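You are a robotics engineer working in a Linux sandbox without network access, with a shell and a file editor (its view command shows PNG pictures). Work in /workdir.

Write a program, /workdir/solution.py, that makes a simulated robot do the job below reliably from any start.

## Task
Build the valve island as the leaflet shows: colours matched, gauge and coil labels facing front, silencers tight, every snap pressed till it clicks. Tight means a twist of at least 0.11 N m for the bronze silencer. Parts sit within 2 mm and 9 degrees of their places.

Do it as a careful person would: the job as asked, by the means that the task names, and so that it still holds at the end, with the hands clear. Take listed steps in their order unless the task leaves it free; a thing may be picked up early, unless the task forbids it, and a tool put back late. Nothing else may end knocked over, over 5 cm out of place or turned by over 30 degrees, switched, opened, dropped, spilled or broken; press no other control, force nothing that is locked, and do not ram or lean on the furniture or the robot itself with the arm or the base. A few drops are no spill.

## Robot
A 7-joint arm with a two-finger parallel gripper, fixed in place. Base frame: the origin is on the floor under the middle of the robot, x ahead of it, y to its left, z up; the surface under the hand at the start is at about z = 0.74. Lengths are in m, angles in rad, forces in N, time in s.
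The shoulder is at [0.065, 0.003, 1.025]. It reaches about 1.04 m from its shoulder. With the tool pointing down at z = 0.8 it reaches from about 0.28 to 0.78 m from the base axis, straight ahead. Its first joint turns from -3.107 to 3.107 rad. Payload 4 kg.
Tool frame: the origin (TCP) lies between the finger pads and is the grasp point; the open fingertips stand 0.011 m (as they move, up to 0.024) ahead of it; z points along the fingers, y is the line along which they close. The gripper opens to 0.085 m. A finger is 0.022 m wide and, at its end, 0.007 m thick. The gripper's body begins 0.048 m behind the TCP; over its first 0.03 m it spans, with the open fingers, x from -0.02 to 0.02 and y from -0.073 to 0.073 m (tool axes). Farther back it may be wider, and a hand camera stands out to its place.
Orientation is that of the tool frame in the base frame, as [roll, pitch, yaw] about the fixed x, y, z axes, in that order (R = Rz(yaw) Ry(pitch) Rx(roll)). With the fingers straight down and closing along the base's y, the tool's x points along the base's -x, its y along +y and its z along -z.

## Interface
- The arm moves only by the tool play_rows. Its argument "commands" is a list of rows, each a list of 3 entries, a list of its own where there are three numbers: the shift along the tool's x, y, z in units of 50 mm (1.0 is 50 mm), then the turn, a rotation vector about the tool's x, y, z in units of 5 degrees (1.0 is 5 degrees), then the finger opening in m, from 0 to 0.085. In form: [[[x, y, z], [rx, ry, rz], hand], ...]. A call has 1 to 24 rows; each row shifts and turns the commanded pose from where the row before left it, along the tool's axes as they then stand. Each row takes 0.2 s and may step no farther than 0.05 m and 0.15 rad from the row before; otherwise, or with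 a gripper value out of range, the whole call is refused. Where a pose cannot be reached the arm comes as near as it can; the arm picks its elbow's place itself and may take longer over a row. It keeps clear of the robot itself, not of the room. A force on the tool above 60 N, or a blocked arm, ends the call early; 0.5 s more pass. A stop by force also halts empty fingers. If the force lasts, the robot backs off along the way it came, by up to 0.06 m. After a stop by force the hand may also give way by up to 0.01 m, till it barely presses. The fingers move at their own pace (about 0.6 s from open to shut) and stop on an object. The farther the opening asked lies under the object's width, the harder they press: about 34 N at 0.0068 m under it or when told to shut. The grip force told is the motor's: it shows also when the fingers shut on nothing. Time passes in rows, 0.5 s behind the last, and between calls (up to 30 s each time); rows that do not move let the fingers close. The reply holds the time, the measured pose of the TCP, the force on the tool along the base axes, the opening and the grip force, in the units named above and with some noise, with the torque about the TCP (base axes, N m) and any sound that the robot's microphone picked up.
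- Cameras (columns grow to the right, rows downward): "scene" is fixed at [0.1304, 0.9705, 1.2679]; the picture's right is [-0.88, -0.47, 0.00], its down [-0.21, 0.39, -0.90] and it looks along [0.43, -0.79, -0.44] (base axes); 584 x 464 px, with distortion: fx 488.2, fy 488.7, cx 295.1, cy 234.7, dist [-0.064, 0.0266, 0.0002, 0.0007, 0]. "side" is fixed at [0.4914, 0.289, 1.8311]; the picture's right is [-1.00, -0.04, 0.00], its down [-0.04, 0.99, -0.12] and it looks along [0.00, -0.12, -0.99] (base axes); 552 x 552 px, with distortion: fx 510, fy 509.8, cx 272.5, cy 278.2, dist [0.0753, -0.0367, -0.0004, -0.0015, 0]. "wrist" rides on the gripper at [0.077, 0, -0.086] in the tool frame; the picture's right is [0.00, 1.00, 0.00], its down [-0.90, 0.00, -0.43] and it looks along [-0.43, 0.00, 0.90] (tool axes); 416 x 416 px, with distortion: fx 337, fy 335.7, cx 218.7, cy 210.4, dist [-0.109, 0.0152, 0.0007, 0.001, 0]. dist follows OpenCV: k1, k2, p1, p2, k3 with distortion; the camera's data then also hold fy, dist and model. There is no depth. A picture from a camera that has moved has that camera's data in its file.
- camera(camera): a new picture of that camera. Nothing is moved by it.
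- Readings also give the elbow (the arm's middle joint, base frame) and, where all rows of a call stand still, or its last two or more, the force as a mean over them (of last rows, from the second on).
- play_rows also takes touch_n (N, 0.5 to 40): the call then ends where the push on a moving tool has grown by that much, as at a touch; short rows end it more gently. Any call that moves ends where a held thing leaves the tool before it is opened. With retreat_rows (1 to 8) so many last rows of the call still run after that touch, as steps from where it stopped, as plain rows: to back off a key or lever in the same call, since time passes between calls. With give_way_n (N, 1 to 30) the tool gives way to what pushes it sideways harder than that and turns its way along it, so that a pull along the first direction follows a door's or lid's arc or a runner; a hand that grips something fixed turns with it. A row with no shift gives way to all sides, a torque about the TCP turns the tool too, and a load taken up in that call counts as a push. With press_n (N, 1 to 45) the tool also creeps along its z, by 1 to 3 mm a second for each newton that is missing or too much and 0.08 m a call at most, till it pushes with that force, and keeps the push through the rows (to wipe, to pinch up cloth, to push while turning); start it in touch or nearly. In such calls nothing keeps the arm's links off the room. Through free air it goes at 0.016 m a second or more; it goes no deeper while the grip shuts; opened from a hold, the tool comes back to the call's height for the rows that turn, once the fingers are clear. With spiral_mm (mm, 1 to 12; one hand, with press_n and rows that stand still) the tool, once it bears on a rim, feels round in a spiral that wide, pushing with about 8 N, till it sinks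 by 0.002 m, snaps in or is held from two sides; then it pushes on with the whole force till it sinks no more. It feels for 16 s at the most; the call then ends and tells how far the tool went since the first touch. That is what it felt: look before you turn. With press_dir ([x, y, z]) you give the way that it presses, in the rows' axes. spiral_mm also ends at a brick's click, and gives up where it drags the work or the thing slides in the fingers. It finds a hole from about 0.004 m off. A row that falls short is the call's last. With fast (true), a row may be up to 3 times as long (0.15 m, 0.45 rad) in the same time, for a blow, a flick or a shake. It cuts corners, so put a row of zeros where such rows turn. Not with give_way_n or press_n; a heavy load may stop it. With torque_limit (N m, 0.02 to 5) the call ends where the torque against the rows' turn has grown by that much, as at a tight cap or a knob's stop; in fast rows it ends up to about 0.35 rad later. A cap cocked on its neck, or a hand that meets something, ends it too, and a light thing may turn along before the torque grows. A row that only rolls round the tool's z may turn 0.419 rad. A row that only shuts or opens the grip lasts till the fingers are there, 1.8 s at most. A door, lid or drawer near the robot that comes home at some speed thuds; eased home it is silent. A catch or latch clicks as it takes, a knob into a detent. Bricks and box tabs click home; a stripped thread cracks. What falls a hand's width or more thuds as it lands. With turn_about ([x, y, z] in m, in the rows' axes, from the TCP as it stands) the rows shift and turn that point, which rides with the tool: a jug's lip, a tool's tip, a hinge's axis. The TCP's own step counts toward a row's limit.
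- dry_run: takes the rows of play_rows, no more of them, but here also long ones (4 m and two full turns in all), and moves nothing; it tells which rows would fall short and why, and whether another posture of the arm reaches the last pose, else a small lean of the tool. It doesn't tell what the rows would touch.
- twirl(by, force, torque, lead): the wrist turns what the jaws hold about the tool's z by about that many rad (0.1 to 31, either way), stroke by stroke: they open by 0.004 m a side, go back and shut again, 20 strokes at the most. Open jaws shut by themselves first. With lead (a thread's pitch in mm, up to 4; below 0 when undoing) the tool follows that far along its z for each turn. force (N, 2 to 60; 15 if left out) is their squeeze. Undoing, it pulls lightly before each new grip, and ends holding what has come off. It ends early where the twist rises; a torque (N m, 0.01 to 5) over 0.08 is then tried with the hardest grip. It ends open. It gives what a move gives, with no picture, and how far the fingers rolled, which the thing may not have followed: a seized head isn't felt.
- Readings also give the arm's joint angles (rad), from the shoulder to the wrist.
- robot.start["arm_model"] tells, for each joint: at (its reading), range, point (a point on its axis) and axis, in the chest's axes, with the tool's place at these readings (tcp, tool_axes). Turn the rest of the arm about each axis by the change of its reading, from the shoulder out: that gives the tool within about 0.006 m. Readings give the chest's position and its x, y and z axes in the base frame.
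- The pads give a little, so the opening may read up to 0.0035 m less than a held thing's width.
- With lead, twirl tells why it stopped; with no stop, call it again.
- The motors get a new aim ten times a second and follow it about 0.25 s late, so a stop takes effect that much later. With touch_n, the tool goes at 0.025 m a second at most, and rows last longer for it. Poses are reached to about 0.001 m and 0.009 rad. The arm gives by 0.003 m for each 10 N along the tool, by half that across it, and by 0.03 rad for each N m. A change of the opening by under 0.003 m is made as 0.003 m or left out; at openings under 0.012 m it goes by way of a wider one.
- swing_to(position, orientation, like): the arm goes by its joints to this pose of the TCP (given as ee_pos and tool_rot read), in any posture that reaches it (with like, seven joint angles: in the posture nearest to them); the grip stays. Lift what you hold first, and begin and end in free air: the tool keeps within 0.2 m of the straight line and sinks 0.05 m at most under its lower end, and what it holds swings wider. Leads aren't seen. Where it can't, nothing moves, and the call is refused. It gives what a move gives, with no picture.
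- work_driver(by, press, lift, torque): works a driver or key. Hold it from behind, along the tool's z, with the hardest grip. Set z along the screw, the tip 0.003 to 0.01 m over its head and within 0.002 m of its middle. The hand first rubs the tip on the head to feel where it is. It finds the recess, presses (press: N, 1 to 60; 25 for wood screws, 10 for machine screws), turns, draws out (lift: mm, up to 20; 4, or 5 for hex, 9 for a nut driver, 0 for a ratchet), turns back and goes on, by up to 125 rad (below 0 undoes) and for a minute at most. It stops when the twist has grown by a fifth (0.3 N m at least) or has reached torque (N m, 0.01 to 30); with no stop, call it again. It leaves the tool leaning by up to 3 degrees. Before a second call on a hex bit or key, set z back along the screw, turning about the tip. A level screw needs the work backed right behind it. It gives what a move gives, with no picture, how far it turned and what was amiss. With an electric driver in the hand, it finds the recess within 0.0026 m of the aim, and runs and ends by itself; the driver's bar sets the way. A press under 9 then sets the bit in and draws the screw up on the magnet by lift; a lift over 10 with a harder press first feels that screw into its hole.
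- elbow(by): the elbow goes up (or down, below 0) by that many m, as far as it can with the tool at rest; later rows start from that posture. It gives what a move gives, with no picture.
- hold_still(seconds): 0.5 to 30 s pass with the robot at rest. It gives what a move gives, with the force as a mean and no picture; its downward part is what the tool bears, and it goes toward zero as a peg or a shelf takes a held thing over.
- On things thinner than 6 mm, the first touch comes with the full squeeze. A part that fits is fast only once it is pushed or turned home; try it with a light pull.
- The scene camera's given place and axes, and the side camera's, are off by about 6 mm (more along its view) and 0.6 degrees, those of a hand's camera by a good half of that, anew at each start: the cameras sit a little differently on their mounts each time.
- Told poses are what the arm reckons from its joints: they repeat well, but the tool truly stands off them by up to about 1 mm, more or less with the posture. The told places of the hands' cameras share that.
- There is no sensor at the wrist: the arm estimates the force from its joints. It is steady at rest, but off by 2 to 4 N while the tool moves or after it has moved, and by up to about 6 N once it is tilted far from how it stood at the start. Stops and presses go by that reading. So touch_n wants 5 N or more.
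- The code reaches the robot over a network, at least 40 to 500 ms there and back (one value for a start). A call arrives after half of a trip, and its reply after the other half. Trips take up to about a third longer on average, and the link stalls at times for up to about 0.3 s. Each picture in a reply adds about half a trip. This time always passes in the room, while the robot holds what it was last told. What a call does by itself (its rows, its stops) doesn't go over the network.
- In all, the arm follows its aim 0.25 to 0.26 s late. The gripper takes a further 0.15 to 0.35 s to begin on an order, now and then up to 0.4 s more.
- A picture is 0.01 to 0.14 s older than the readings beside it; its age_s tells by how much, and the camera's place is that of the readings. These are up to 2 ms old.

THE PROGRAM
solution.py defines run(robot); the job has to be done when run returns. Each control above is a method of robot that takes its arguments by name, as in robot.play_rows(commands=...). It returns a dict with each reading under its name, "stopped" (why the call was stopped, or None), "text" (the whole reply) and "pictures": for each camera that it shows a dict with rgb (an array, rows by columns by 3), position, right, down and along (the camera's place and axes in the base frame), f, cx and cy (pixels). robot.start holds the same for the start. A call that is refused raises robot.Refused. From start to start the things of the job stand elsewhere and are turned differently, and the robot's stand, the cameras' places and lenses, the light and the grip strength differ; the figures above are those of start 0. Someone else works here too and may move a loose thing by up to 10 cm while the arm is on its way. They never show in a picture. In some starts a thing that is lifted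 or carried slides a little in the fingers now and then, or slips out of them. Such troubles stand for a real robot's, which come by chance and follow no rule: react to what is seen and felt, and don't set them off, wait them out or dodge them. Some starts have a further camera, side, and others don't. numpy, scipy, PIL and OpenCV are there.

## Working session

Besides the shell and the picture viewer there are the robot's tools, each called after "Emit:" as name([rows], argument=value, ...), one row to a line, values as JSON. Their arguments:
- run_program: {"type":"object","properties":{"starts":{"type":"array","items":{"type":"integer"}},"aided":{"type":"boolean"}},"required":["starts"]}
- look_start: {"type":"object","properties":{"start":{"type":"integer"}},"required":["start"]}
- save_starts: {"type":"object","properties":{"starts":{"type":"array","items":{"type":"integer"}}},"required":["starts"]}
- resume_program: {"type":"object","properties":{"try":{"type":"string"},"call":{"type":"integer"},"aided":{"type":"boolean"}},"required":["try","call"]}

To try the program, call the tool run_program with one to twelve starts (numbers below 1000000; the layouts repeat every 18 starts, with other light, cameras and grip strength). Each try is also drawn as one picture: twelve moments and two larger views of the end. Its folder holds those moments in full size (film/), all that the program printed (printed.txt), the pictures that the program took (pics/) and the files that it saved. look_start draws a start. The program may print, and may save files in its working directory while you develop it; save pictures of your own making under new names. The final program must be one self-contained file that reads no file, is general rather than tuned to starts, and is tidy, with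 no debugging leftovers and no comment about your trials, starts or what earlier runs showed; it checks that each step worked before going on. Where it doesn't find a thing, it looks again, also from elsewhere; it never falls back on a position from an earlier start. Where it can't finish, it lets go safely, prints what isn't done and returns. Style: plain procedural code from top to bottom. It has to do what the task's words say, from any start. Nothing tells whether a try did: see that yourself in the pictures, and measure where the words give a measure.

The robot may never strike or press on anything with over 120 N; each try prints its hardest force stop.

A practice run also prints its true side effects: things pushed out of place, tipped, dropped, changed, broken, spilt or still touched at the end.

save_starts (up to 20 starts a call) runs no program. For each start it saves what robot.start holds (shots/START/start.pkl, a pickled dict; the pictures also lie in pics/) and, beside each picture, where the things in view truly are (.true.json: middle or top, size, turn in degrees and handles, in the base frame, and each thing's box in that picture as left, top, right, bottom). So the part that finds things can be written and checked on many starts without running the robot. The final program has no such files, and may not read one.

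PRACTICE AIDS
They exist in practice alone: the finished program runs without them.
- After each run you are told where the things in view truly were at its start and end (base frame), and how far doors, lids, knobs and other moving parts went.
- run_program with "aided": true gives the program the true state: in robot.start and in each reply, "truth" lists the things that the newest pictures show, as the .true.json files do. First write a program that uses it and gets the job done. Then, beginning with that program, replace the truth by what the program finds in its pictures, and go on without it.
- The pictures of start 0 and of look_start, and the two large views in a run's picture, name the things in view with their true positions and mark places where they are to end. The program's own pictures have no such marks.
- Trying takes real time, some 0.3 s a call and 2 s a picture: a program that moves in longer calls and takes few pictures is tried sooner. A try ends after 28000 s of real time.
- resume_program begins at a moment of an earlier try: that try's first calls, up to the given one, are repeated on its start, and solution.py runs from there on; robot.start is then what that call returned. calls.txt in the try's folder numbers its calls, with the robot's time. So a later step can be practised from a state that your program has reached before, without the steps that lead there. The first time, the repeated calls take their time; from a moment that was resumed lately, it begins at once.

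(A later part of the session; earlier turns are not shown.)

View /workdir/v/end022.png

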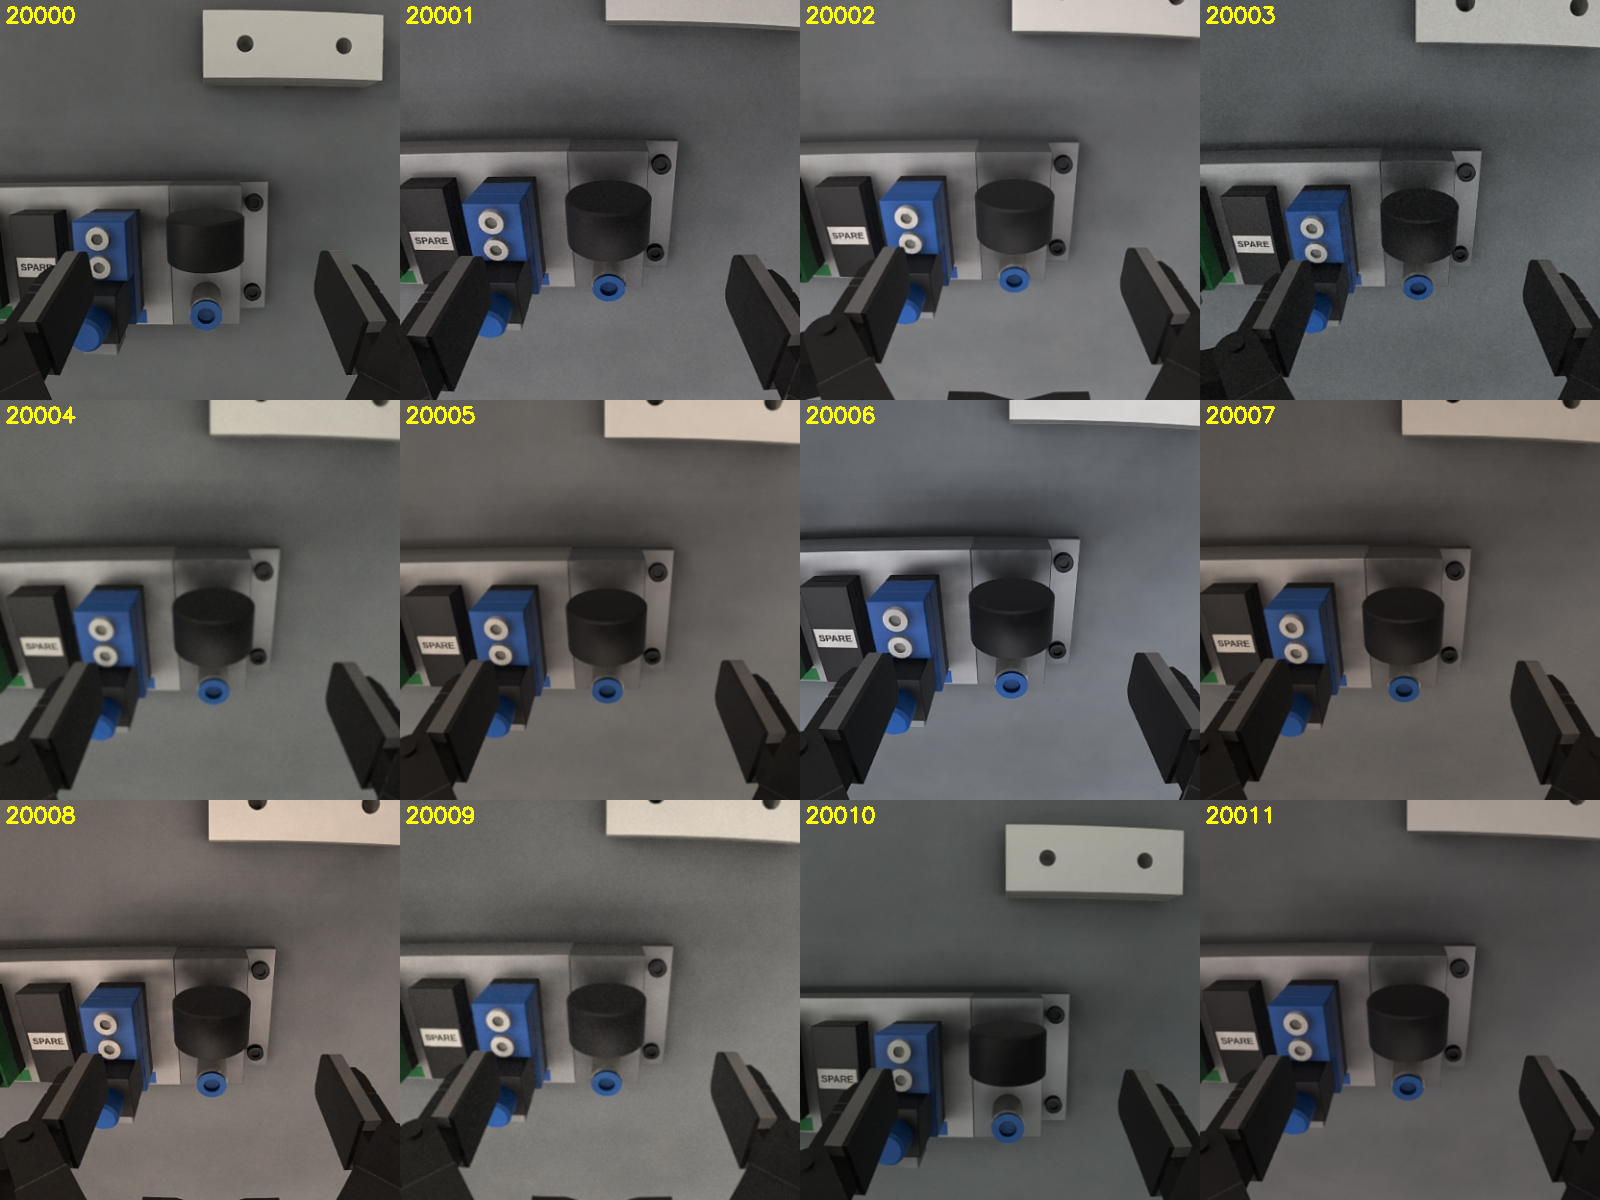

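Emit:
run_program(starts=[20012,20013,20014,20015,20016,20017,314159,271828,577215,141421,662607,999331], aided=false)

```text
start 20012: the program ran to its end; ended at 1408 s after 709 calls; force stops 0; side effects: none; picture: runs/023_start20012/film.png
truly, at the start (base frame, m): black solenoid coil middle [0.478, 0.148, 0.754], turned -54.0 degrees; black solenoid coil middle [0.601, 0.213, 0.754], turned -108.0 degrees; black solenoid coil middle [0.521, -0.294, 0.754], turned -90.0 degrees; black solenoid coil middle [0.535, -0.376, 0.754], turned -114.0 degrees; red clamp valve middle [0.792, 0.255, 0.769], turned -123.0 degrees; red coil cap middle [0.756, -0.029, 0.747], turned 60.0 degrees; yellow clamp valve middle [0.678, 0.166, 0.769], turned -130.0 degrees; yellow coil cap middle [0.537, 0.29, 0.747], turned -174.0 degrees; green clamp valve middle [0.66, -0.278, 0.769], turned -82.0 degrees; green coil cap middle [0.371, -0.25, 0.747], turned -78.0 degrees; blue clamp valve middle [0.708, -0.395, 0.754], turned 5.0 degrees; blue coil cap middle [0.483, -0.019, 0.747], turned -142.0 degrees; black blanking plate middle [0.546, -0.112, 0.748], turned -119.0 degrees; bronze silencer middle [0.765, 0.18, 0.78], turned -90.0 degrees; bronze silencer middle [0.765, 0.12, 0.78], turned -90.0 degrees; pressure gauge middle [0.765, -0.28, 0.781], turned -90.0 degrees
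truly, at the end (base frame, m): black solenoid coil middle [0.616, -0.004, 0.808], turned -89.0 degrees; black solenoid coil middle [0.616, 0.042, 0.808], turned -90.0 degrees; black solenoid coil middle [0.616, -0.05, 0.808], turned -90.0 degrees; black solenoid coil middle [0.616, -0.142, 0.808], turned -90.0 degrees; red clamp valve middle [0.635, 0.042, 0.8], turned -90.0 degrees; red coil cap middle [0.621, 0.042, 0.829], turned 60.0 degrees; yellow clamp valve middle [0.635, -0.004, 0.8], turned -90.0 degrees; yellow coil cap middle [0.621, -0.004, 0.829], turned 159.0 degrees; green clamp valve middle [0.635, -0.05, 0.8], turned -90.0 degrees; green coil cap middle [0.621, -0.05, 0.829], turned -136.0 degrees; blue clamp valve middle [0.635, -0.142, 0.8], turned -90.0 degrees; blue coil cap middle [0.621, -0.142, 0.829], turned -159.0 degrees; black blanking plate middle [0.635, -0.096, 0.779], turned -90.0 degrees; bronze silencer middle [0.613, 0.096, 0.787], turned -118.0 degrees; bronze silencer middle [0.659, 0.096, 0.787], turned -75.0 degrees; pressure gauge middle [0.657, -0.196, 0.787], turned -90.0 degrees
Green valve: it slipped out of the fingers.
Coil on the red valve: it slipped out of the fingers.
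Coil on the green valve: it slipped out of the fingers.
Coil on the green valve: the fingers met something on the way down.
Green cap: it is not in its seat.
The valve island is built.

start 20013: the program ran to its end; ended at 1087 s after 573 calls; force stops 0; side effects: none; picture: runs/023_start20013/film.png
truly, at the start (base frame, m): black solenoid coil middle [0.481, 0.277, 0.754], turned 51.0 degrees; black solenoid coil middle [0.435, 0.191, 0.754], turned -58.0 degrees; black solenoid coil middle [0.538, -0.049, 0.754], turned -60.0 degrees; black solenoid coil middle [0.45, -0.189, 0.754], turned -122.0 degrees; red clamp valve middle [0.74, 0.358, 0.769], turned -98.0 degrees; red coil cap middle [0.525, -0.294, 0.747], turned -29.0 degrees; yellow clamp valve middle [0.671, 0.286, 0.769], turned -99.0 degrees; yellow coil cap middle [0.526, 0.226, 0.747], turned -162.0 degrees; green clamp valve middle [0.674, -0.162, 0.754], turned -49.0 degrees; green coil cap middle [0.554, -0.103, 0.747], turned 85.0 degrees; blue clamp valve middle [0.666, -0.285, 0.769], turned -103.0 degrees; blue coil cap middle [0.378, 0.049, 0.747], turned 133.0 degrees; black blanking plate middle [0.62, -0.412, 0.748], turned -119.0 degrees; bronze silencer middle [0.765, 0.28, 0.78], turned -90.0 degrees; bronze silencer middle [0.765, 0.22, 0.78], turned -90.0 degrees; pressure gauge middle [0.765, -0.18, 0.781], turned -90.0 degrees
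truly, at the end (base frame, m): black solenoid coil middle [0.616, 0.05, 0.808], turned -91.0 degrees; black solenoid coil middle [0.616, 0.142, 0.808], turned -90.0 degrees; black solenoid coil middle [0.616, 0.096, 0.808], turned -90.0 degrees; black solenoid coil middle [0.616, -0.042, 0.808], turned -90.0 degrees; red clamp valve middle [0.635, 0.142, 0.8], turned -90.0 degrees; red coil cap middle [0.621, 0.142, 0.829], turned 4.0 degrees; yellow clamp valve middle [0.635, 0.096, 0.8], turned -90.0 degrees; yellow coil cap middle [0.621, 0.096, 0.829], turned -178.0 degrees; green clamp valve middle [0.635, 0.05, 0.8], turned -90.0 degrees; green coil cap middle [0.621, 0.05, 0.829], turned 100.0 degrees; blue clamp valve middle [0.635, -0.042, 0.8], turned -90.0 degrees; blue coil cap middle [0.621, -0.042, 0.829], turned 116.0 degrees; black blanking plate middle [0.635, 0.004, 0.779], turned -90.0 degrees; bronze silencer middle [0.613, 0.196, 0.787], turned -125.0 degrees; bronze silencer middle [0.659, 0.196, 0.787], turned -92.0 degrees; pressure gauge middle [0.657, -0.096, 0.787], turned -91.0 degrees
Red cap: the fingers did not shut on it.
Push-in fitting: it slipped out of the fingers.
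The valve island is built.

start 20014: the program ran to its end; ended at 1167 s after 606 calls; force stops 0; side effects: none; picture: runs/023_start20014/film.png
truly, at the start (base frame, m): black solenoid coil middle [0.451, 0.523, 0.754], turned 2.0 degrees; black solenoid coil middle [0.382, 0.35, 0.754], turned -121.0 degrees; black solenoid coil middle [0.409, -0.005, 0.754], turned -99.0 degrees; black solenoid coil middle [0.531, -0.057, 0.754], turned -122.0 degrees; red clamp valve middle [0.72, 0.527, 0.769], turned -85.0 degrees; red coil cap middle [0.409, 0.476, 0.747], turned 143.0 degrees; yellow clamp valve middle [0.6, 0.439, 0.769], turned -96.0 degrees; yellow coil cap middle [0.642, 0.578, 0.747], turned 101.0 degrees; green clamp valve middle [0.612, -0.027, 0.754], turned 101.0 degrees; green coil cap middle [0.488, 0.191, 0.747], turned -129.0 degrees; blue clamp valve middle [0.613, -0.129, 0.754], turned 7.0 degrees; blue coil cap middle [0.398, 0.301, 0.747], turned -119.0 degrees; black blanking plate middle [0.3, -0.053, 0.748], turned -131.0 degrees; bronze silencer middle [0.715, 0.43, 0.78], turned -90.0 degrees; bronze silencer middle [0.715, 0.37, 0.78], turned -90.0 degrees; pressure gauge middle [0.715, -0.03, 0.781], turned -90.0 degrees
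truly, at the end (base frame, m): black solenoid coil middle [0.566, 0.108, 0.808], turned -90.0 degrees; black solenoid coil middle [0.566, 0.292, 0.808], turned -90.0 degrees; black solenoid coil middle [0.566, 0.246, 0.808], turned -90.0 degrees; black solenoid coil middle [0.566, 0.2, 0.808], turned -90.0 degrees; red clamp valve middle [0.585, 0.292, 0.8], turned -90.0 degrees; red coil cap middle [0.571, 0.292, 0.829], turned 127.0 degrees; yellow clamp valve middle [0.585, 0.246, 0.8], turned -90.0 degrees; yellow coil cap middle [0.571, 0.246, 0.829], turned 131.0 degrees; green clamp valve middle [0.585, 0.2, 0.8], turned -90.0 degrees; green coil cap middle [0.571, 0.2, 0.829], turned -143.0 degrees; blue clamp valve middle [0.585, 0.108, 0.8], turned -90.0 degrees; blue coil cap middle [0.571, 0.108, 0.829], turned -149.0 degrees; black blanking plate middle [0.585, 0.154, 0.779], turned -90.0 degrees; bronze silencer middle [0.563, 0.346, 0.787], turned -65.0 degrees; bronze silencer middle [0.609, 0.346, 0.787], turned -91.0 degrees; pressure gauge middle [0.607, 0.054, 0.787], turned -90.0 degrees
The valve island is built.

start 20015: the program ran to its end; ended at 1578 s after 671 calls; force stops 0; side effects: none; picture: runs/023_start20015/film.png
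truly, at the start (base frame, m): black solenoid coil middle [0.439, 0.492, 0.754], turned -117.0 degrees; black solenoid coil middle [0.387, 0.381, 0.754], turned -97.0 degrees; black solenoid coil middle [0.488, -0.053, 0.754], turned -123.0 degrees; black solenoid coil middle [0.487, 0.004, 0.754], turned -165.0 degrees; red clamp valve middle [0.597, 0.536, 0.769], turned -99.0 degrees; red coil cap middle [0.673, 0.178, 0.747], turned 159.0 degrees; yellow clamp valve middle [0.631, 0.458, 0.754], turned 73.0 degrees; yellow coil cap middle [0.667, 0.276, 0.747], turned 107.0 degrees; green clamp valve middle [0.633, -0.029, 0.769], turned -90.0 degrees; green coil cap middle [0.307, 0.306, 0.747], turned 66.0 degrees; blue clamp valve middle [0.641, -0.11, 0.769], turned -120.0 degrees; blue coil cap middle [0.382, 0.208, 0.747], turned 39.0 degrees; black blanking plate middle [0.657, 0.061, 0.748], turned -167.0 degrees; bronze silencer middle [0.715, 0.43, 0.78], turned -90.0 degrees; bronze silencer middle [0.715, 0.37, 0.78], turned -90.0 degrees; pressure gauge middle [0.715, -0.03, 0.781], turned -90.0 degrees
truly, at the end (base frame, m): black solenoid coil middle [0.566, 0.108, 0.808], turned -90.0 degrees; black solenoid coil middle [0.566, 0.292, 0.808], turned -90.0 degrees; black solenoid coil middle [0.566, 0.2, 0.808], turned -90.0 degrees; black solenoid coil middle [0.566, 0.246, 0.808], turned -90.0 degrees; red clamp valve middle [0.585, 0.292, 0.8], turned -90.0 degrees; red coil cap middle [0.571, 0.292, 0.829], turned 175.0 degrees; yellow clamp valve middle [0.585, 0.246, 0.8], turned -90.0 degrees; yellow coil cap middle [0.571, 0.246, 0.829], turned 106.0 degrees; green clamp valve middle [0.585, 0.2, 0.8], turned -90.0 degrees; green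 coil cap middle [0.571, 0.2, 0.829], turned -42.0 degrees; blue clamp valve middle [0.585, 0.108, 0.8], turned -90.0 degrees; blue coil cap middle [0.571, 0.108, 0.829], turned 23.0 degrees; black blanking plate middle [0.585, 0.154, 0.779], turned -90.0 degrees; bronze silencer middle [0.563, 0.346, 0.787], turned -54.0 degrees; bronze silencer middle [0.609, 0.346, 0.787], turned -90.0 degrees; pressure gauge middle [0.607, 0.054, 0.787], turned -90.0 degrees
Coil on the red valve: it slipped out of the fingers.
Green cap: it is not in its seat.
Green cap: it slipped out of the fingers.
Green cap: no way to take it was found.
The valve island is built.

start 20016: the program ran to its end; ended at 1133 s after 546 calls; force stops 0; side effects: none; picture: runs/023_start20016/film.png
truly, at the start (base frame, m): black solenoid coil middle [0.391, 0.455, 0.754], turned -109.0 degrees; black solenoid coil middle [0.444, 0.389, 0.754], turned -49.0 degrees; black solenoid coil middle [0.481, -0.001, 0.754], turned -113.0 degrees; black solenoid coil middle [0.444, -0.078, 0.754], turned -105.0 degrees; red clamp valve middle [0.643, 0.539, 0.769], turned -82.0 degrees; red coil cap middle [0.459, 0.339, 0.747], turned -64.0 degrees; yellow clamp valve middle [0.627, 0.482, 0.769], turned -76.0 degrees; yellow coil cap middle [0.696, 0.155, 0.747], turned 97.0 degrees; green clamp valve middle [0.62, 0.028, 0.769], turned -81.0 degrees; green coil cap middle [0.505, 0.124, 0.747], turned -114.0 degrees; blue clamp valve middle [0.619, -0.047, 0.769], turned -85.0 degrees; blue coil cap middle [0.42, 0.086, 0.747], turned 138.0 degrees; black blanking plate middle [0.644, -0.137, 0.748], turned 174.0 degrees; bronze silencer middle [0.715, 0.48, 0.78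], turned -90.0 degrees; bronze silencer middle [0.715, 0.42, 0.78], turned -90.0 degrees; pressure gauge middle [0.715, 0.02, 0.781], turned -90.0 degrees
truly, at the end (base frame, m): black solenoid coil middle [0.566, 0.342, 0.808], turned -90.0 degrees; black solenoid coil middle [0.566, 0.158, 0.808], turned -90.0 degrees; black solenoid coil middle [0.566, 0.296, 0.808], turned -90.0 degrees; black solenoid coil middle [0.566, 0.25, 0.808], turned -90.0 degrees; red clamp valve middle [0.585, 0.342, 0.8], turned -90.0 degrees; red coil cap middle [0.571, 0.342, 0.829], turned -80.0 degrees; yellow clamp valve middle [0.585, 0.296, 0.8], turned -90.0 degrees; yellow coil cap middle [0.571, 0.296, 0.829], turned 96.0 degrees; green clamp valve middle [0.585, 0.25, 0.8], turned -90.0 degrees; green coil cap middle [0.571, 0.25, 0.829], turned -95.0 degrees; blue clamp valve middle [0.585, 0.158, 0.8], turned -91.0 degrees; blue coil cap middle [0.571, 0.158, 0.829], turned 136.0 degrees; black blanking plate middle [0.585, 0.204, 0.779], turned -90.0 degrees; bronze silencer middle [0.563, 0.396, 0.787], turned -127.0 degrees; bronze silencer middle [0.609, 0.396, 0.787], turned -90.0 degrees; pressure gauge middle [0.607, 0.104, 0.787], turned -90.0 degrees
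Coil on the red valve: the fingers did not shut on it.
The valve island is built.

start 20017: the program ran to its end; ended at 1006 s after 509 calls; force stops 0; side effects: none; picture: runs/023_start20017/film.png
truly, at the start (base frame, m): black solenoid coil middle [0.472, 0.323, 0.754], turned -122.0 degrees; black solenoid coil middle [0.53, 0.312, 0.754], turned -126.0 degrees; black solenoid coil middle [0.479, -0.025, 0.754], turned -71.0 degrees; black solenoid coil middle [0.516, -0.115, 0.754], turned -98.0 degrees; red clamp valve middle [0.714, 0.491, 0.769], turned -93.0 degrees; red coil cap middle [0.515, 0.217, 0.747], turned 133.0 degrees; yellow clamp valve middle [0.653, 0.401, 0.769], turned -111.0 degrees; yellow coil cap middle [0.724, 0.1, 0.747], turned 52.0 degrees; green clamp valve middle [0.673, -0.097, 0.769], turned -96.0 degrees; green coil cap middle [0.734, 0.144, 0.747], turned 16.0 degrees; blue clamp valve middle [0.633, -0.187, 0.769], turned -81.0 degrees; blue coil cap middle [0.485, 0.537, 0.747], turned -82.0 degrees; black blanking plate middle [0.637, -0.255, 0.748], turned -5.0 degrees; bronze silencer middle [0.765, 0.38, 0.78], turned -90.0 degrees; bronze silencer middle [0.765, 0.32, 0.78], turned -90.0 degrees; pressure gauge middle [0.765, -0.08, 0.781], turned -90.0 degrees
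truly, at the end (base frame, m): black solenoid coil middle [0.616, 0.196, 0.808], turned -90.0 degrees; black solenoid coil middle [0.616, 0.242, 0.808], turned -90.0 degrees; black solenoid coil middle [0.616, 0.15, 0.808], turned -90.0 degrees; black solenoid coil middle [0.616, 0.058, 0.808], turned -90.0 degrees; red clamp valve middle [0.635, 0.242, 0.8], turned -89.0 degrees; red coil cap middle [0.621, 0.242, 0.829], turned 133.0 degrees; yellow clamp valve middle [0.635, 0.196, 0.8], turned -90.0 degrees; yellow coil cap middle [0.621, 0.196, 0.829], turned 51.0 degrees; green clamp valve middle [0.635, 0.15, 0.8], turned -90.0 degrees; green coil cap middle [0.621, 0.15, 0.829], turned 15.0 degrees; blue clamp valve middle [0.635, 0.058, 0.8], turned -90.0 degrees; blue coil cap middle [0.621, 0.058, 0.829], turned -124.0 degrees; black blanking plate middle [0.635, 0.104, 0.779], turned -90.0 degrees; bronze silencer middle [0.613, 0.296, 0.787], turned -113.0 degrees; bronze silencer middle [0.659, 0.296, 0.787], turned -82.0 degrees; pressure gauge middle [0.657, 0.004, 0.787], turned -90.0 degrees
The valve island is built.

start 314159: the program ran to its end; ended at 1146 s after 531 calls; force stops 0; side effects: none; picture: runs/023_start314159/film.png
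truly, at the start (base frame, m): black solenoid coil middle [0.521, 0.419, 0.754], turned -51.0 degrees; black solenoid coil middle [0.459, 0.21, 0.754], turned -87.0 degrees; black solenoid coil middle [0.397, -0.103, 0.754], turned -125.0 degrees; black solenoid coil middle [0.512, -0.211, 0.754], turned -73.0 degrees; red clamp valve middle [0.638, 0.417, 0.754], turned -40.0 degrees; red coil cap middle [0.494, 0.269, 0.747], turned 160.0 degrees; yellow clamp valve middle [0.62, 0.335, 0.769], turned -91.0 degrees; yellow coil cap middle [0.447, 0.346, 0.747], turned -6.0 degrees; green clamp valve middle [0.616, -0.144, 0.769], turned -115.0 degrees; green coil cap middle [0.665, 0.29, 0.747], turned 98.0 degrees; blue clamp valve middle [0.604, -0.202, 0.769], turned -90.0 degrees; blue coil cap middle [0.707, 0.141, 0.747], turned 99.0 degrees; black blanking plate middle [0.598, -0.39, 0.748], turned 128.0 degrees; bronze silencer middle [0.715, 0.33, 0.78], turned -90.0 degrees; bronze silencer middle [0.715, 0.27, 0.78], turned -90.0 degrees; pressure gauge middle [0.715, -0.13, 0.781], turned -90.0 degrees
truly, at the end (base frame, m): black solenoid coil middle [0.566, 0.146, 0.808], turned -90.0 degrees; black solenoid coil middle [0.566, 0.192, 0.808], turned -90.0 degrees; black solenoid coil middle [0.566, 0.1, 0.808], turned -90.0 degrees; black solenoid coil middle [0.566, 0.008, 0.808], turned -90.0 degrees; red clamp valve middle [0.585, 0.192, 0.8], turned -90.0 degrees; red coil cap middle [0.571, 0.192, 0.829], turned 142.0 degrees; yellow clamp valve middle [0.585, 0.146, 0.8], turned -89.0 degrees; yellow coil cap middle [0.571, 0.146, 0.829], turned -36.0 degrees; green clamp valve middle [0.585, 0.1, 0.8], turned -90.0 degrees; green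 coil cap middle [0.571, 0.1, 0.829], turned 83.0 degrees; blue clamp valve middle [0.585, 0.008, 0.8], turned -90.0 degrees; blue coil cap middle [0.571, 0.008, 0.829], turned 80.0 degrees; black blanking plate middle [0.585, 0.054, 0.779], turned -90.0 degrees; bronze silencer middle [0.563, 0.246, 0.787], turned -61.0 degrees; bronze silencer middle [0.609, 0.246, 0.787], turned -84.0 degrees; pressure gauge middle [0.607, -0.046, 0.787], turned -90.0 degrees
The valve island is built.

start 271828: the program ran to its end; ended at 1250 s after 606 calls; force stops 0; side effects: none; picture: runs/023_start271828/film.png
truly, at the start (base frame, m): black solenoid coil middle [0.495, 0.391, 0.754], turned -93.0 degrees; black solenoid coil middle [0.391, 0.315, 0.754], turned -117.0 degrees; black solenoid coil middle [0.539, -0.016, 0.754], turned -98.0 degrees; black solenoid coil middle [0.618, -0.148, 0.754], turned -88.0 degrees; red clamp valve middle [0.66, 0.532, 0.769], turned -77.0 degrees; red coil cap middle [0.444, 0.42, 0.747], turned 0.0 degrees; yellow clamp valve middle [0.618, 0.422, 0.754], turned 119.0 degrees; yellow coil cap middle [0.419, 0.031, 0.747], turned -48.0 degrees; green clamp valve middle [0.619, -0.024, 0.769], turned -92.0 degrees; green coil cap middle [0.385, 0.263, 0.747], turned 70.0 degrees; blue clamp valve middle [0.702, -0.123, 0.769], turned -69.0 degrees; blue coil cap middle [0.379, 0.076, 0.747], turned -1.0 degrees; black blanking plate middle [0.501, -0.158, 0.748], turned -177.0 degrees; bronze silencer middle [0.715, 0.43, 0.78], turned -90.0 degrees; bronze silencer middle [0.715, 0.37, 0.78], turned -90.0 degrees; pressure gauge middle [0.715, -0.03, 0.781], turned -90.0 degrees
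truly, at the end (base frame, m): black solenoid coil middle [0.566, 0.292, 0.808], turned -90.0 degrees; black solenoid coil middle [0.566, 0.246, 0.808], turned -90.0 degrees; black solenoid coil middle [0.566, 0.2, 0.808], turned -90.0 degrees; black solenoid coil middle [0.566, 0.108, 0.808], turned -90.0 degrees; red clamp valve middle [0.585, 0.292, 0.8], turned -90.0 degrees; red coil cap middle [0.571, 0.292, 0.829], turned -14.0 degrees; yellow clamp valve middle [0.585, 0.246, 0.8], turned -90.0 degrees; yellow coil cap middle [0.571, 0.246, 0.829], turned 83.0 degrees; green clamp valve middle [0.585, 0.2, 0.8], turned -90.0 degrees; green coil cap middle [0.571, 0.2, 0.829], turned 38.0 degrees; blue clamp valve middle [0.585, 0.108, 0.8], turned -90.0 degrees; blue coil cap middle [0.571, 0.108, 0.829], turned -2.0 degrees; black blanking plate middle [0.585, 0.154, 0.779], turned -90.0 degrees; bronze silencer middle [0.563, 0.346, 0.787], turned -68.0 degrees; bronze silencer middle [0.609, 0.346, 0.787], turned -92.0 degrees; pressure gauge middle [0.607, 0.054, 0.787], turned -90.0 degrees
Yellow cap: it slipped out of the fingers.
The valve island is built.

start 577215: the program ran to its end; ended at 991 s after 506 calls; force stops 0; side effects: none; picture: runs/023_start577215/film.png
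truly, at the start (base frame, m): black solenoid coil middle [0.417, 0.407, 0.754], turned -114.0 degrees; black solenoid coil middle [0.488, 0.326, 0.754], turned -96.0 degrees; black solenoid coil middle [0.541, -0.088, 0.754], turned -88.0 degrees; black solenoid coil middle [0.483, -0.15, 0.754], turned -76.0 degrees; red clamp valve middle [0.59, 0.438, 0.769], turned -84.0 degrees; red coil cap middle [0.748, 0.209, 0.747], turned -34.0 degrees; yellow clamp valve middle [0.588, 0.386, 0.769], turned -80.0 degrees; yellow coil cap middle [0.35, 0.32, 0.747], turned 32.0 degrees; green clamp valve middle [0.617, -0.085, 0.769], turned -101.0 degrees; green coil cap middle [0.662, 0.286, 0.747], turned 120.0 degrees; blue clamp valve middle [0.592, -0.197, 0.769], turned -107.0 degrees; blue coil cap middle [0.46, 0.146, 0.747], turned -71.0 degrees; black blanking plate middle [0.338, -0.01, 0.748], turned -163.0 degrees; bronze silencer middle [0.715, 0.38, 0.78], turned -90.0 degrees; bronze silencer middle [0.715, 0.32, 0.78], turned -90.0 degrees; pressure gauge middle [0.715, -0.08, 0.781], turned -90.0 degrees
truly, at the end (base frame, m): black solenoid coil middle [0.566, 0.058, 0.808], turned -90.0 degrees; black solenoid coil middle [0.566, 0.242, 0.808], turned -90.0 degrees; black solenoid coil middle [0.566, 0.196, 0.808], turned -90.0 degrees; black solenoid coil middle [0.566, 0.15, 0.808], turned -90.0 degrees; red clamp valve middle [0.585, 0.242, 0.8], turned -90.0 degrees; red coil cap middle [0.571, 0.242, 0.829], turned -20.0 degrees; yellow clamp valve middle [0.585, 0.196, 0.8], turned -90.0 degrees; yellow coil cap middle [0.571, 0.196, 0.829], turned 0.0 degrees; green clamp valve middle [0.585, 0.15, 0.8], turned -90.0 degrees; green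 coil cap middle [0.571, 0.15, 0.829], turned 104.0 degrees; blue clamp valve middle [0.585, 0.058, 0.8], turned -90.0 degrees; blue coil cap middle [0.571, 0.058, 0.829], turned -84.0 degrees; black blanking plate middle [0.585, 0.104, 0.779], turned -90.0 degrees; bronze silencer middle [0.563, 0.296, 0.787], turned -62.0 degrees; bronze silencer middle [0.609, 0.296, 0.787], turned -90.0 degrees; pressure gauge middle [0.607, 0.004, 0.787], turned -90.0 degrees
Coil on the yellow valve: the fingers did not shut on it.
The valve island is built.

start 141421: the program ran to its end; ended at 1185 s after 543 calls; force stops 0; side effects: none; picture: runs/023_start141421/film.png
truly, at the start (base frame, m): black solenoid coil middle [0.578, 0.43, 0.754], turned -91.0 degrees; black solenoid coil middle [0.417, 0.333, 0.754], turned -113.0 degrees; black solenoid coil middle [0.445, -0.129, 0.754], turned -69.0 degrees; black solenoid coil middle [0.509, -0.246, 0.754], turned -116.0 degrees; red clamp valve middle [0.665, 0.44, 0.769], turned -68.0 degrees; red coil cap middle [0.473, 0.009, 0.747], turned 36.0 degrees; yellow clamp valve middle [0.632, 0.323, 0.769], turned -110.0 degrees; yellow coil cap middle [0.396, 0.148, 0.747], turned 165.0 degrees; green clamp valve middle [0.617, -0.138, 0.769], turned -68.0 degrees; green coil cap middle [0.47, -0.037, 0.747], turned -41.0 degrees; blue clamp valve middle [0.714, -0.232, 0.769], turned -92.0 degrees; blue coil cap middle [0.368, 0.224, 0.747], turned 52.0 degrees; black blanking plate middle [0.706, 0.144, 0.748], turned 19.0 degrees; bronze silencer middle [0.715, 0.33, 0.78], turned -90.0 degrees; bronze silencer middle [0.715, 0.27, 0.78], turned -90.0 degrees; pressure gauge middle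 [0.715, -0.13, 0.781], turned -90.0 degrees
truly, at the end (base frame, m): black solenoid coil middle [0.566, 0.146, 0.808], turned -90.0 degrees; black solenoid coil middle [0.566, 0.192, 0.808], turned -90.0 degrees; black solenoid coil middle [0.566, 0.1, 0.808], turned -90.0 degrees; black solenoid coil middle [0.566, 0.008, 0.808], turned -90.0 degrees; red clamp valve middle [0.585, 0.192, 0.8], turned -90.0 degrees; red coil cap middle [0.571, 0.192, 0.829], turned 51.0 degrees; yellow clamp valve middle [0.585, 0.146, 0.8], turned -90.0 degrees; yellow coil cap middle [0.571, 0.146, 0.829], turned 151.0 degrees; green clamp valve middle [0.585, 0.1, 0.8], turned -90.0 degrees; green coil cap middle [0.571, 0.1, 0.829], turned -27.0 degrees; blue clamp valve middle [0.585, 0.008, 0.8], turned -90.0 degrees; blue coil cap middle [0.571, 0.008, 0.829], turned 21.0 degrees; black blanking plate middle [0.585, 0.054, 0.779], turned -90.0 degrees; bronze silencer middle [0.563, 0.246, 0.787], turned -55.0 degrees; bronze silencer middle [0.609, 0.246, 0.787], turned -75.0 degrees; pressure gauge middle [0.607, -0.046, 0.787], turned -89.0 degrees
Coil on the blue valve: the fingers did not shut on it.
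The valve island is built.

start 662607: the program ran to its end; ended at 1842 s after 1004 calls; force stops 0; side effects: none; picture: runs/023_start662607/film.png
truly, at the start (base frame, m): black solenoid coil middle [0.417, 0.407, 0.754], turned -114.0 degrees; black solenoid coil middle [0.488, 0.326, 0.754], turned -96.0 degrees; black solenoid coil middle [0.541, -0.088, 0.754], turned -88.0 degrees; black solenoid coil middle [0.483, -0.15, 0.754], turned -76.0 degrees; red clamp valve middle [0.59, 0.438, 0.769], turned -84.0 degrees; red coil cap middle [0.748, 0.209, 0.747], turned -34.0 degrees; yellow clamp valve middle [0.588, 0.386, 0.769], turned -80.0 degrees; yellow coil cap middle [0.35, 0.32, 0.747], turned 32.0 degrees; green clamp valve middle [0.617, -0.085, 0.769], turned -101.0 degrees; green coil cap middle [0.662, 0.286, 0.747], turned 120.0 degrees; blue clamp valve middle [0.592, -0.197, 0.769], turned -107.0 degrees; blue coil cap middle [0.46, 0.146, 0.747], turned -71.0 degrees; black blanking plate middle [0.338, -0.01, 0.748], turned -162.0 degrees; bronze silencer middle [0.715, 0.38, 0.78], turned -90.0 degrees; bronze silencer middle [0.715, 0.32, 0.78], turned -90.0 degrees; pressure gauge middle [0.715, -0.08, 0.781], turned -90.0 degrees
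truly, at the end (base frame, m): black solenoid coil middle [0.566, 0.196, 0.808], turned -90.0 degrees; black solenoid coil middle [0.566, 0.242, 0.808], turned -90.0 degrees; black solenoid coil middle [0.566, 0.151, 0.808], turned -90.0 degrees; black solenoid coil middle [0.566, 0.058, 0.808], turned -90.0 degrees; red clamp valve middle [0.585, 0.242, 0.8], turned -90.0 degrees; red coil cap middle [0.571, 0.242, 0.829], turned -18.0 degrees; yellow clamp valve middle [0.585, 0.196, 0.8], turned -90.0 degrees; yellow coil cap middle [0.571, 0.196, 0.829], turned -1.0 degrees; green clamp valve middle [0.585, 0.15, 0.8], turned -90.0 degrees; green coil cap middle [0.571, 0.15, 0.829], turned 107.0 degrees; blue clamp valve middle [0.585, 0.058, 0.8], turned -90.0 degrees; blue coil cap middle [0.571, 0.058, 0.829], turned -99.0 degrees; black blanking plate middle [0.585, 0.104, 0.779], turned -90.0 degrees; bronze silencer middle [0.563, 0.296, 0.787], turned -56.0 degrees; bronze silencer middle [0.609, 0.296, 0.787], turned -96.0 degrees; pressure gauge middle [0.607, 0.004, 0.787], turned -91.0 degrees
Coil on the red valve: it slipped out of the fingers.
Coil on the red valve: the fingers did not shut on it.
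Push-in fitting: it is not in its seat.
Push-in fitting: it was not found.
Push-in fitting: it was not found.
Push-in fitting: it was not found.
Push-in fitting: it was not found.
Push-in fitting: it was not found.
Not done: push-in fitting.

start 999331: the program ran to its end; ended at 1168 s after 531 calls; force stops 0; side effects: none; picture: runs/023_start999331/film.png
truly, at the start (base frame, m): black solenoid coil middle [0.438, 0.425, 0.754], turned -64.0 degrees; black solenoid coil middle [0.426, 0.24, 0.754], turned -87.0 degrees; black solenoid coil middle [0.475, -0.088, 0.754], turned -76.0 degrees; black solenoid coil middle [0.379, -0.162, 0.754], turned -83.0 degrees; red clamp valve middle [0.596, 0.397, 0.769], turned -113.0 degrees; red coil cap middle [0.689, 0.094, 0.747], turned 128.0 degrees; yellow clamp valve middle [0.587, 0.326, 0.769], turned -88.0 degrees; yellow coil cap middle [0.499, 0.086, 0.747], turned 57.0 degrees; green clamp valve middle [0.614, -0.133, 0.769], turned -75.0 degrees; green coil cap middle [0.67, 0.144, 0.747], turned -155.0 degrees; blue clamp valve middle [0.625, -0.204, 0.769], turned -111.0 degrees; blue coil cap middle [0.734, 0.184, 0.747], turned -59.0 degrees; black blanking plate middle [0.618, -0.304, 0.748], turned 24.0 degrees; bronze silencer middle [0.715, 0.33, 0.78], turned -90.0 degrees; bronze silencer middle [0.715, 0.27, 0.78], turned -90.0 degrees; pressure gauge middle [0.715, -0.13, 0.781], turned -90.0 degrees
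truly, at the end (base frame, m): black solenoid coil middle [0.566, 0.008, 0.808], turned -90.0 degrees; black solenoid coil middle [0.566, 0.192, 0.808], turned -90.0 degrees; black solenoid coil middle [0.566, 0.146, 0.808], turned -90.0 degrees; black solenoid coil middle [0.566, 0.1, 0.808], turned -90.0 degrees; red clamp valve middle [0.585, 0.192, 0.8], turned -90.0 degrees; red coil cap middle [0.571, 0.192, 0.829], turned 128.0 degrees; yellow clamp valve middle [0.585, 0.146, 0.8], turned -90.0 degrees; yellow coil cap middle [0.571, 0.146, 0.829], turned 58.0 degrees; green clamp valve middle [0.585, 0.1, 0.8], turned -90.0 degrees; green coil cap middle [0.571, 0.1, 0.829], turned -157.0 degrees; blue clamp valve middle [0.585, 0.008, 0.8], turned -90.0 degrees; blue coil cap middle [0.571, 0.008, 0.829], turned -76.0 degrees; black blanking plate middle [0.585, 0.054, 0.779], turned -89.0 degrees; bronze silencer middle [0.563, 0.246, 0.787], turned -53.0 degrees; bronze silencer middle [0.609, 0.246, 0.787], turned -81.0 degrees; pressure gauge middle [0.607, -0.046, 0.787], turned -90.0 degrees
The valve island is built.
```

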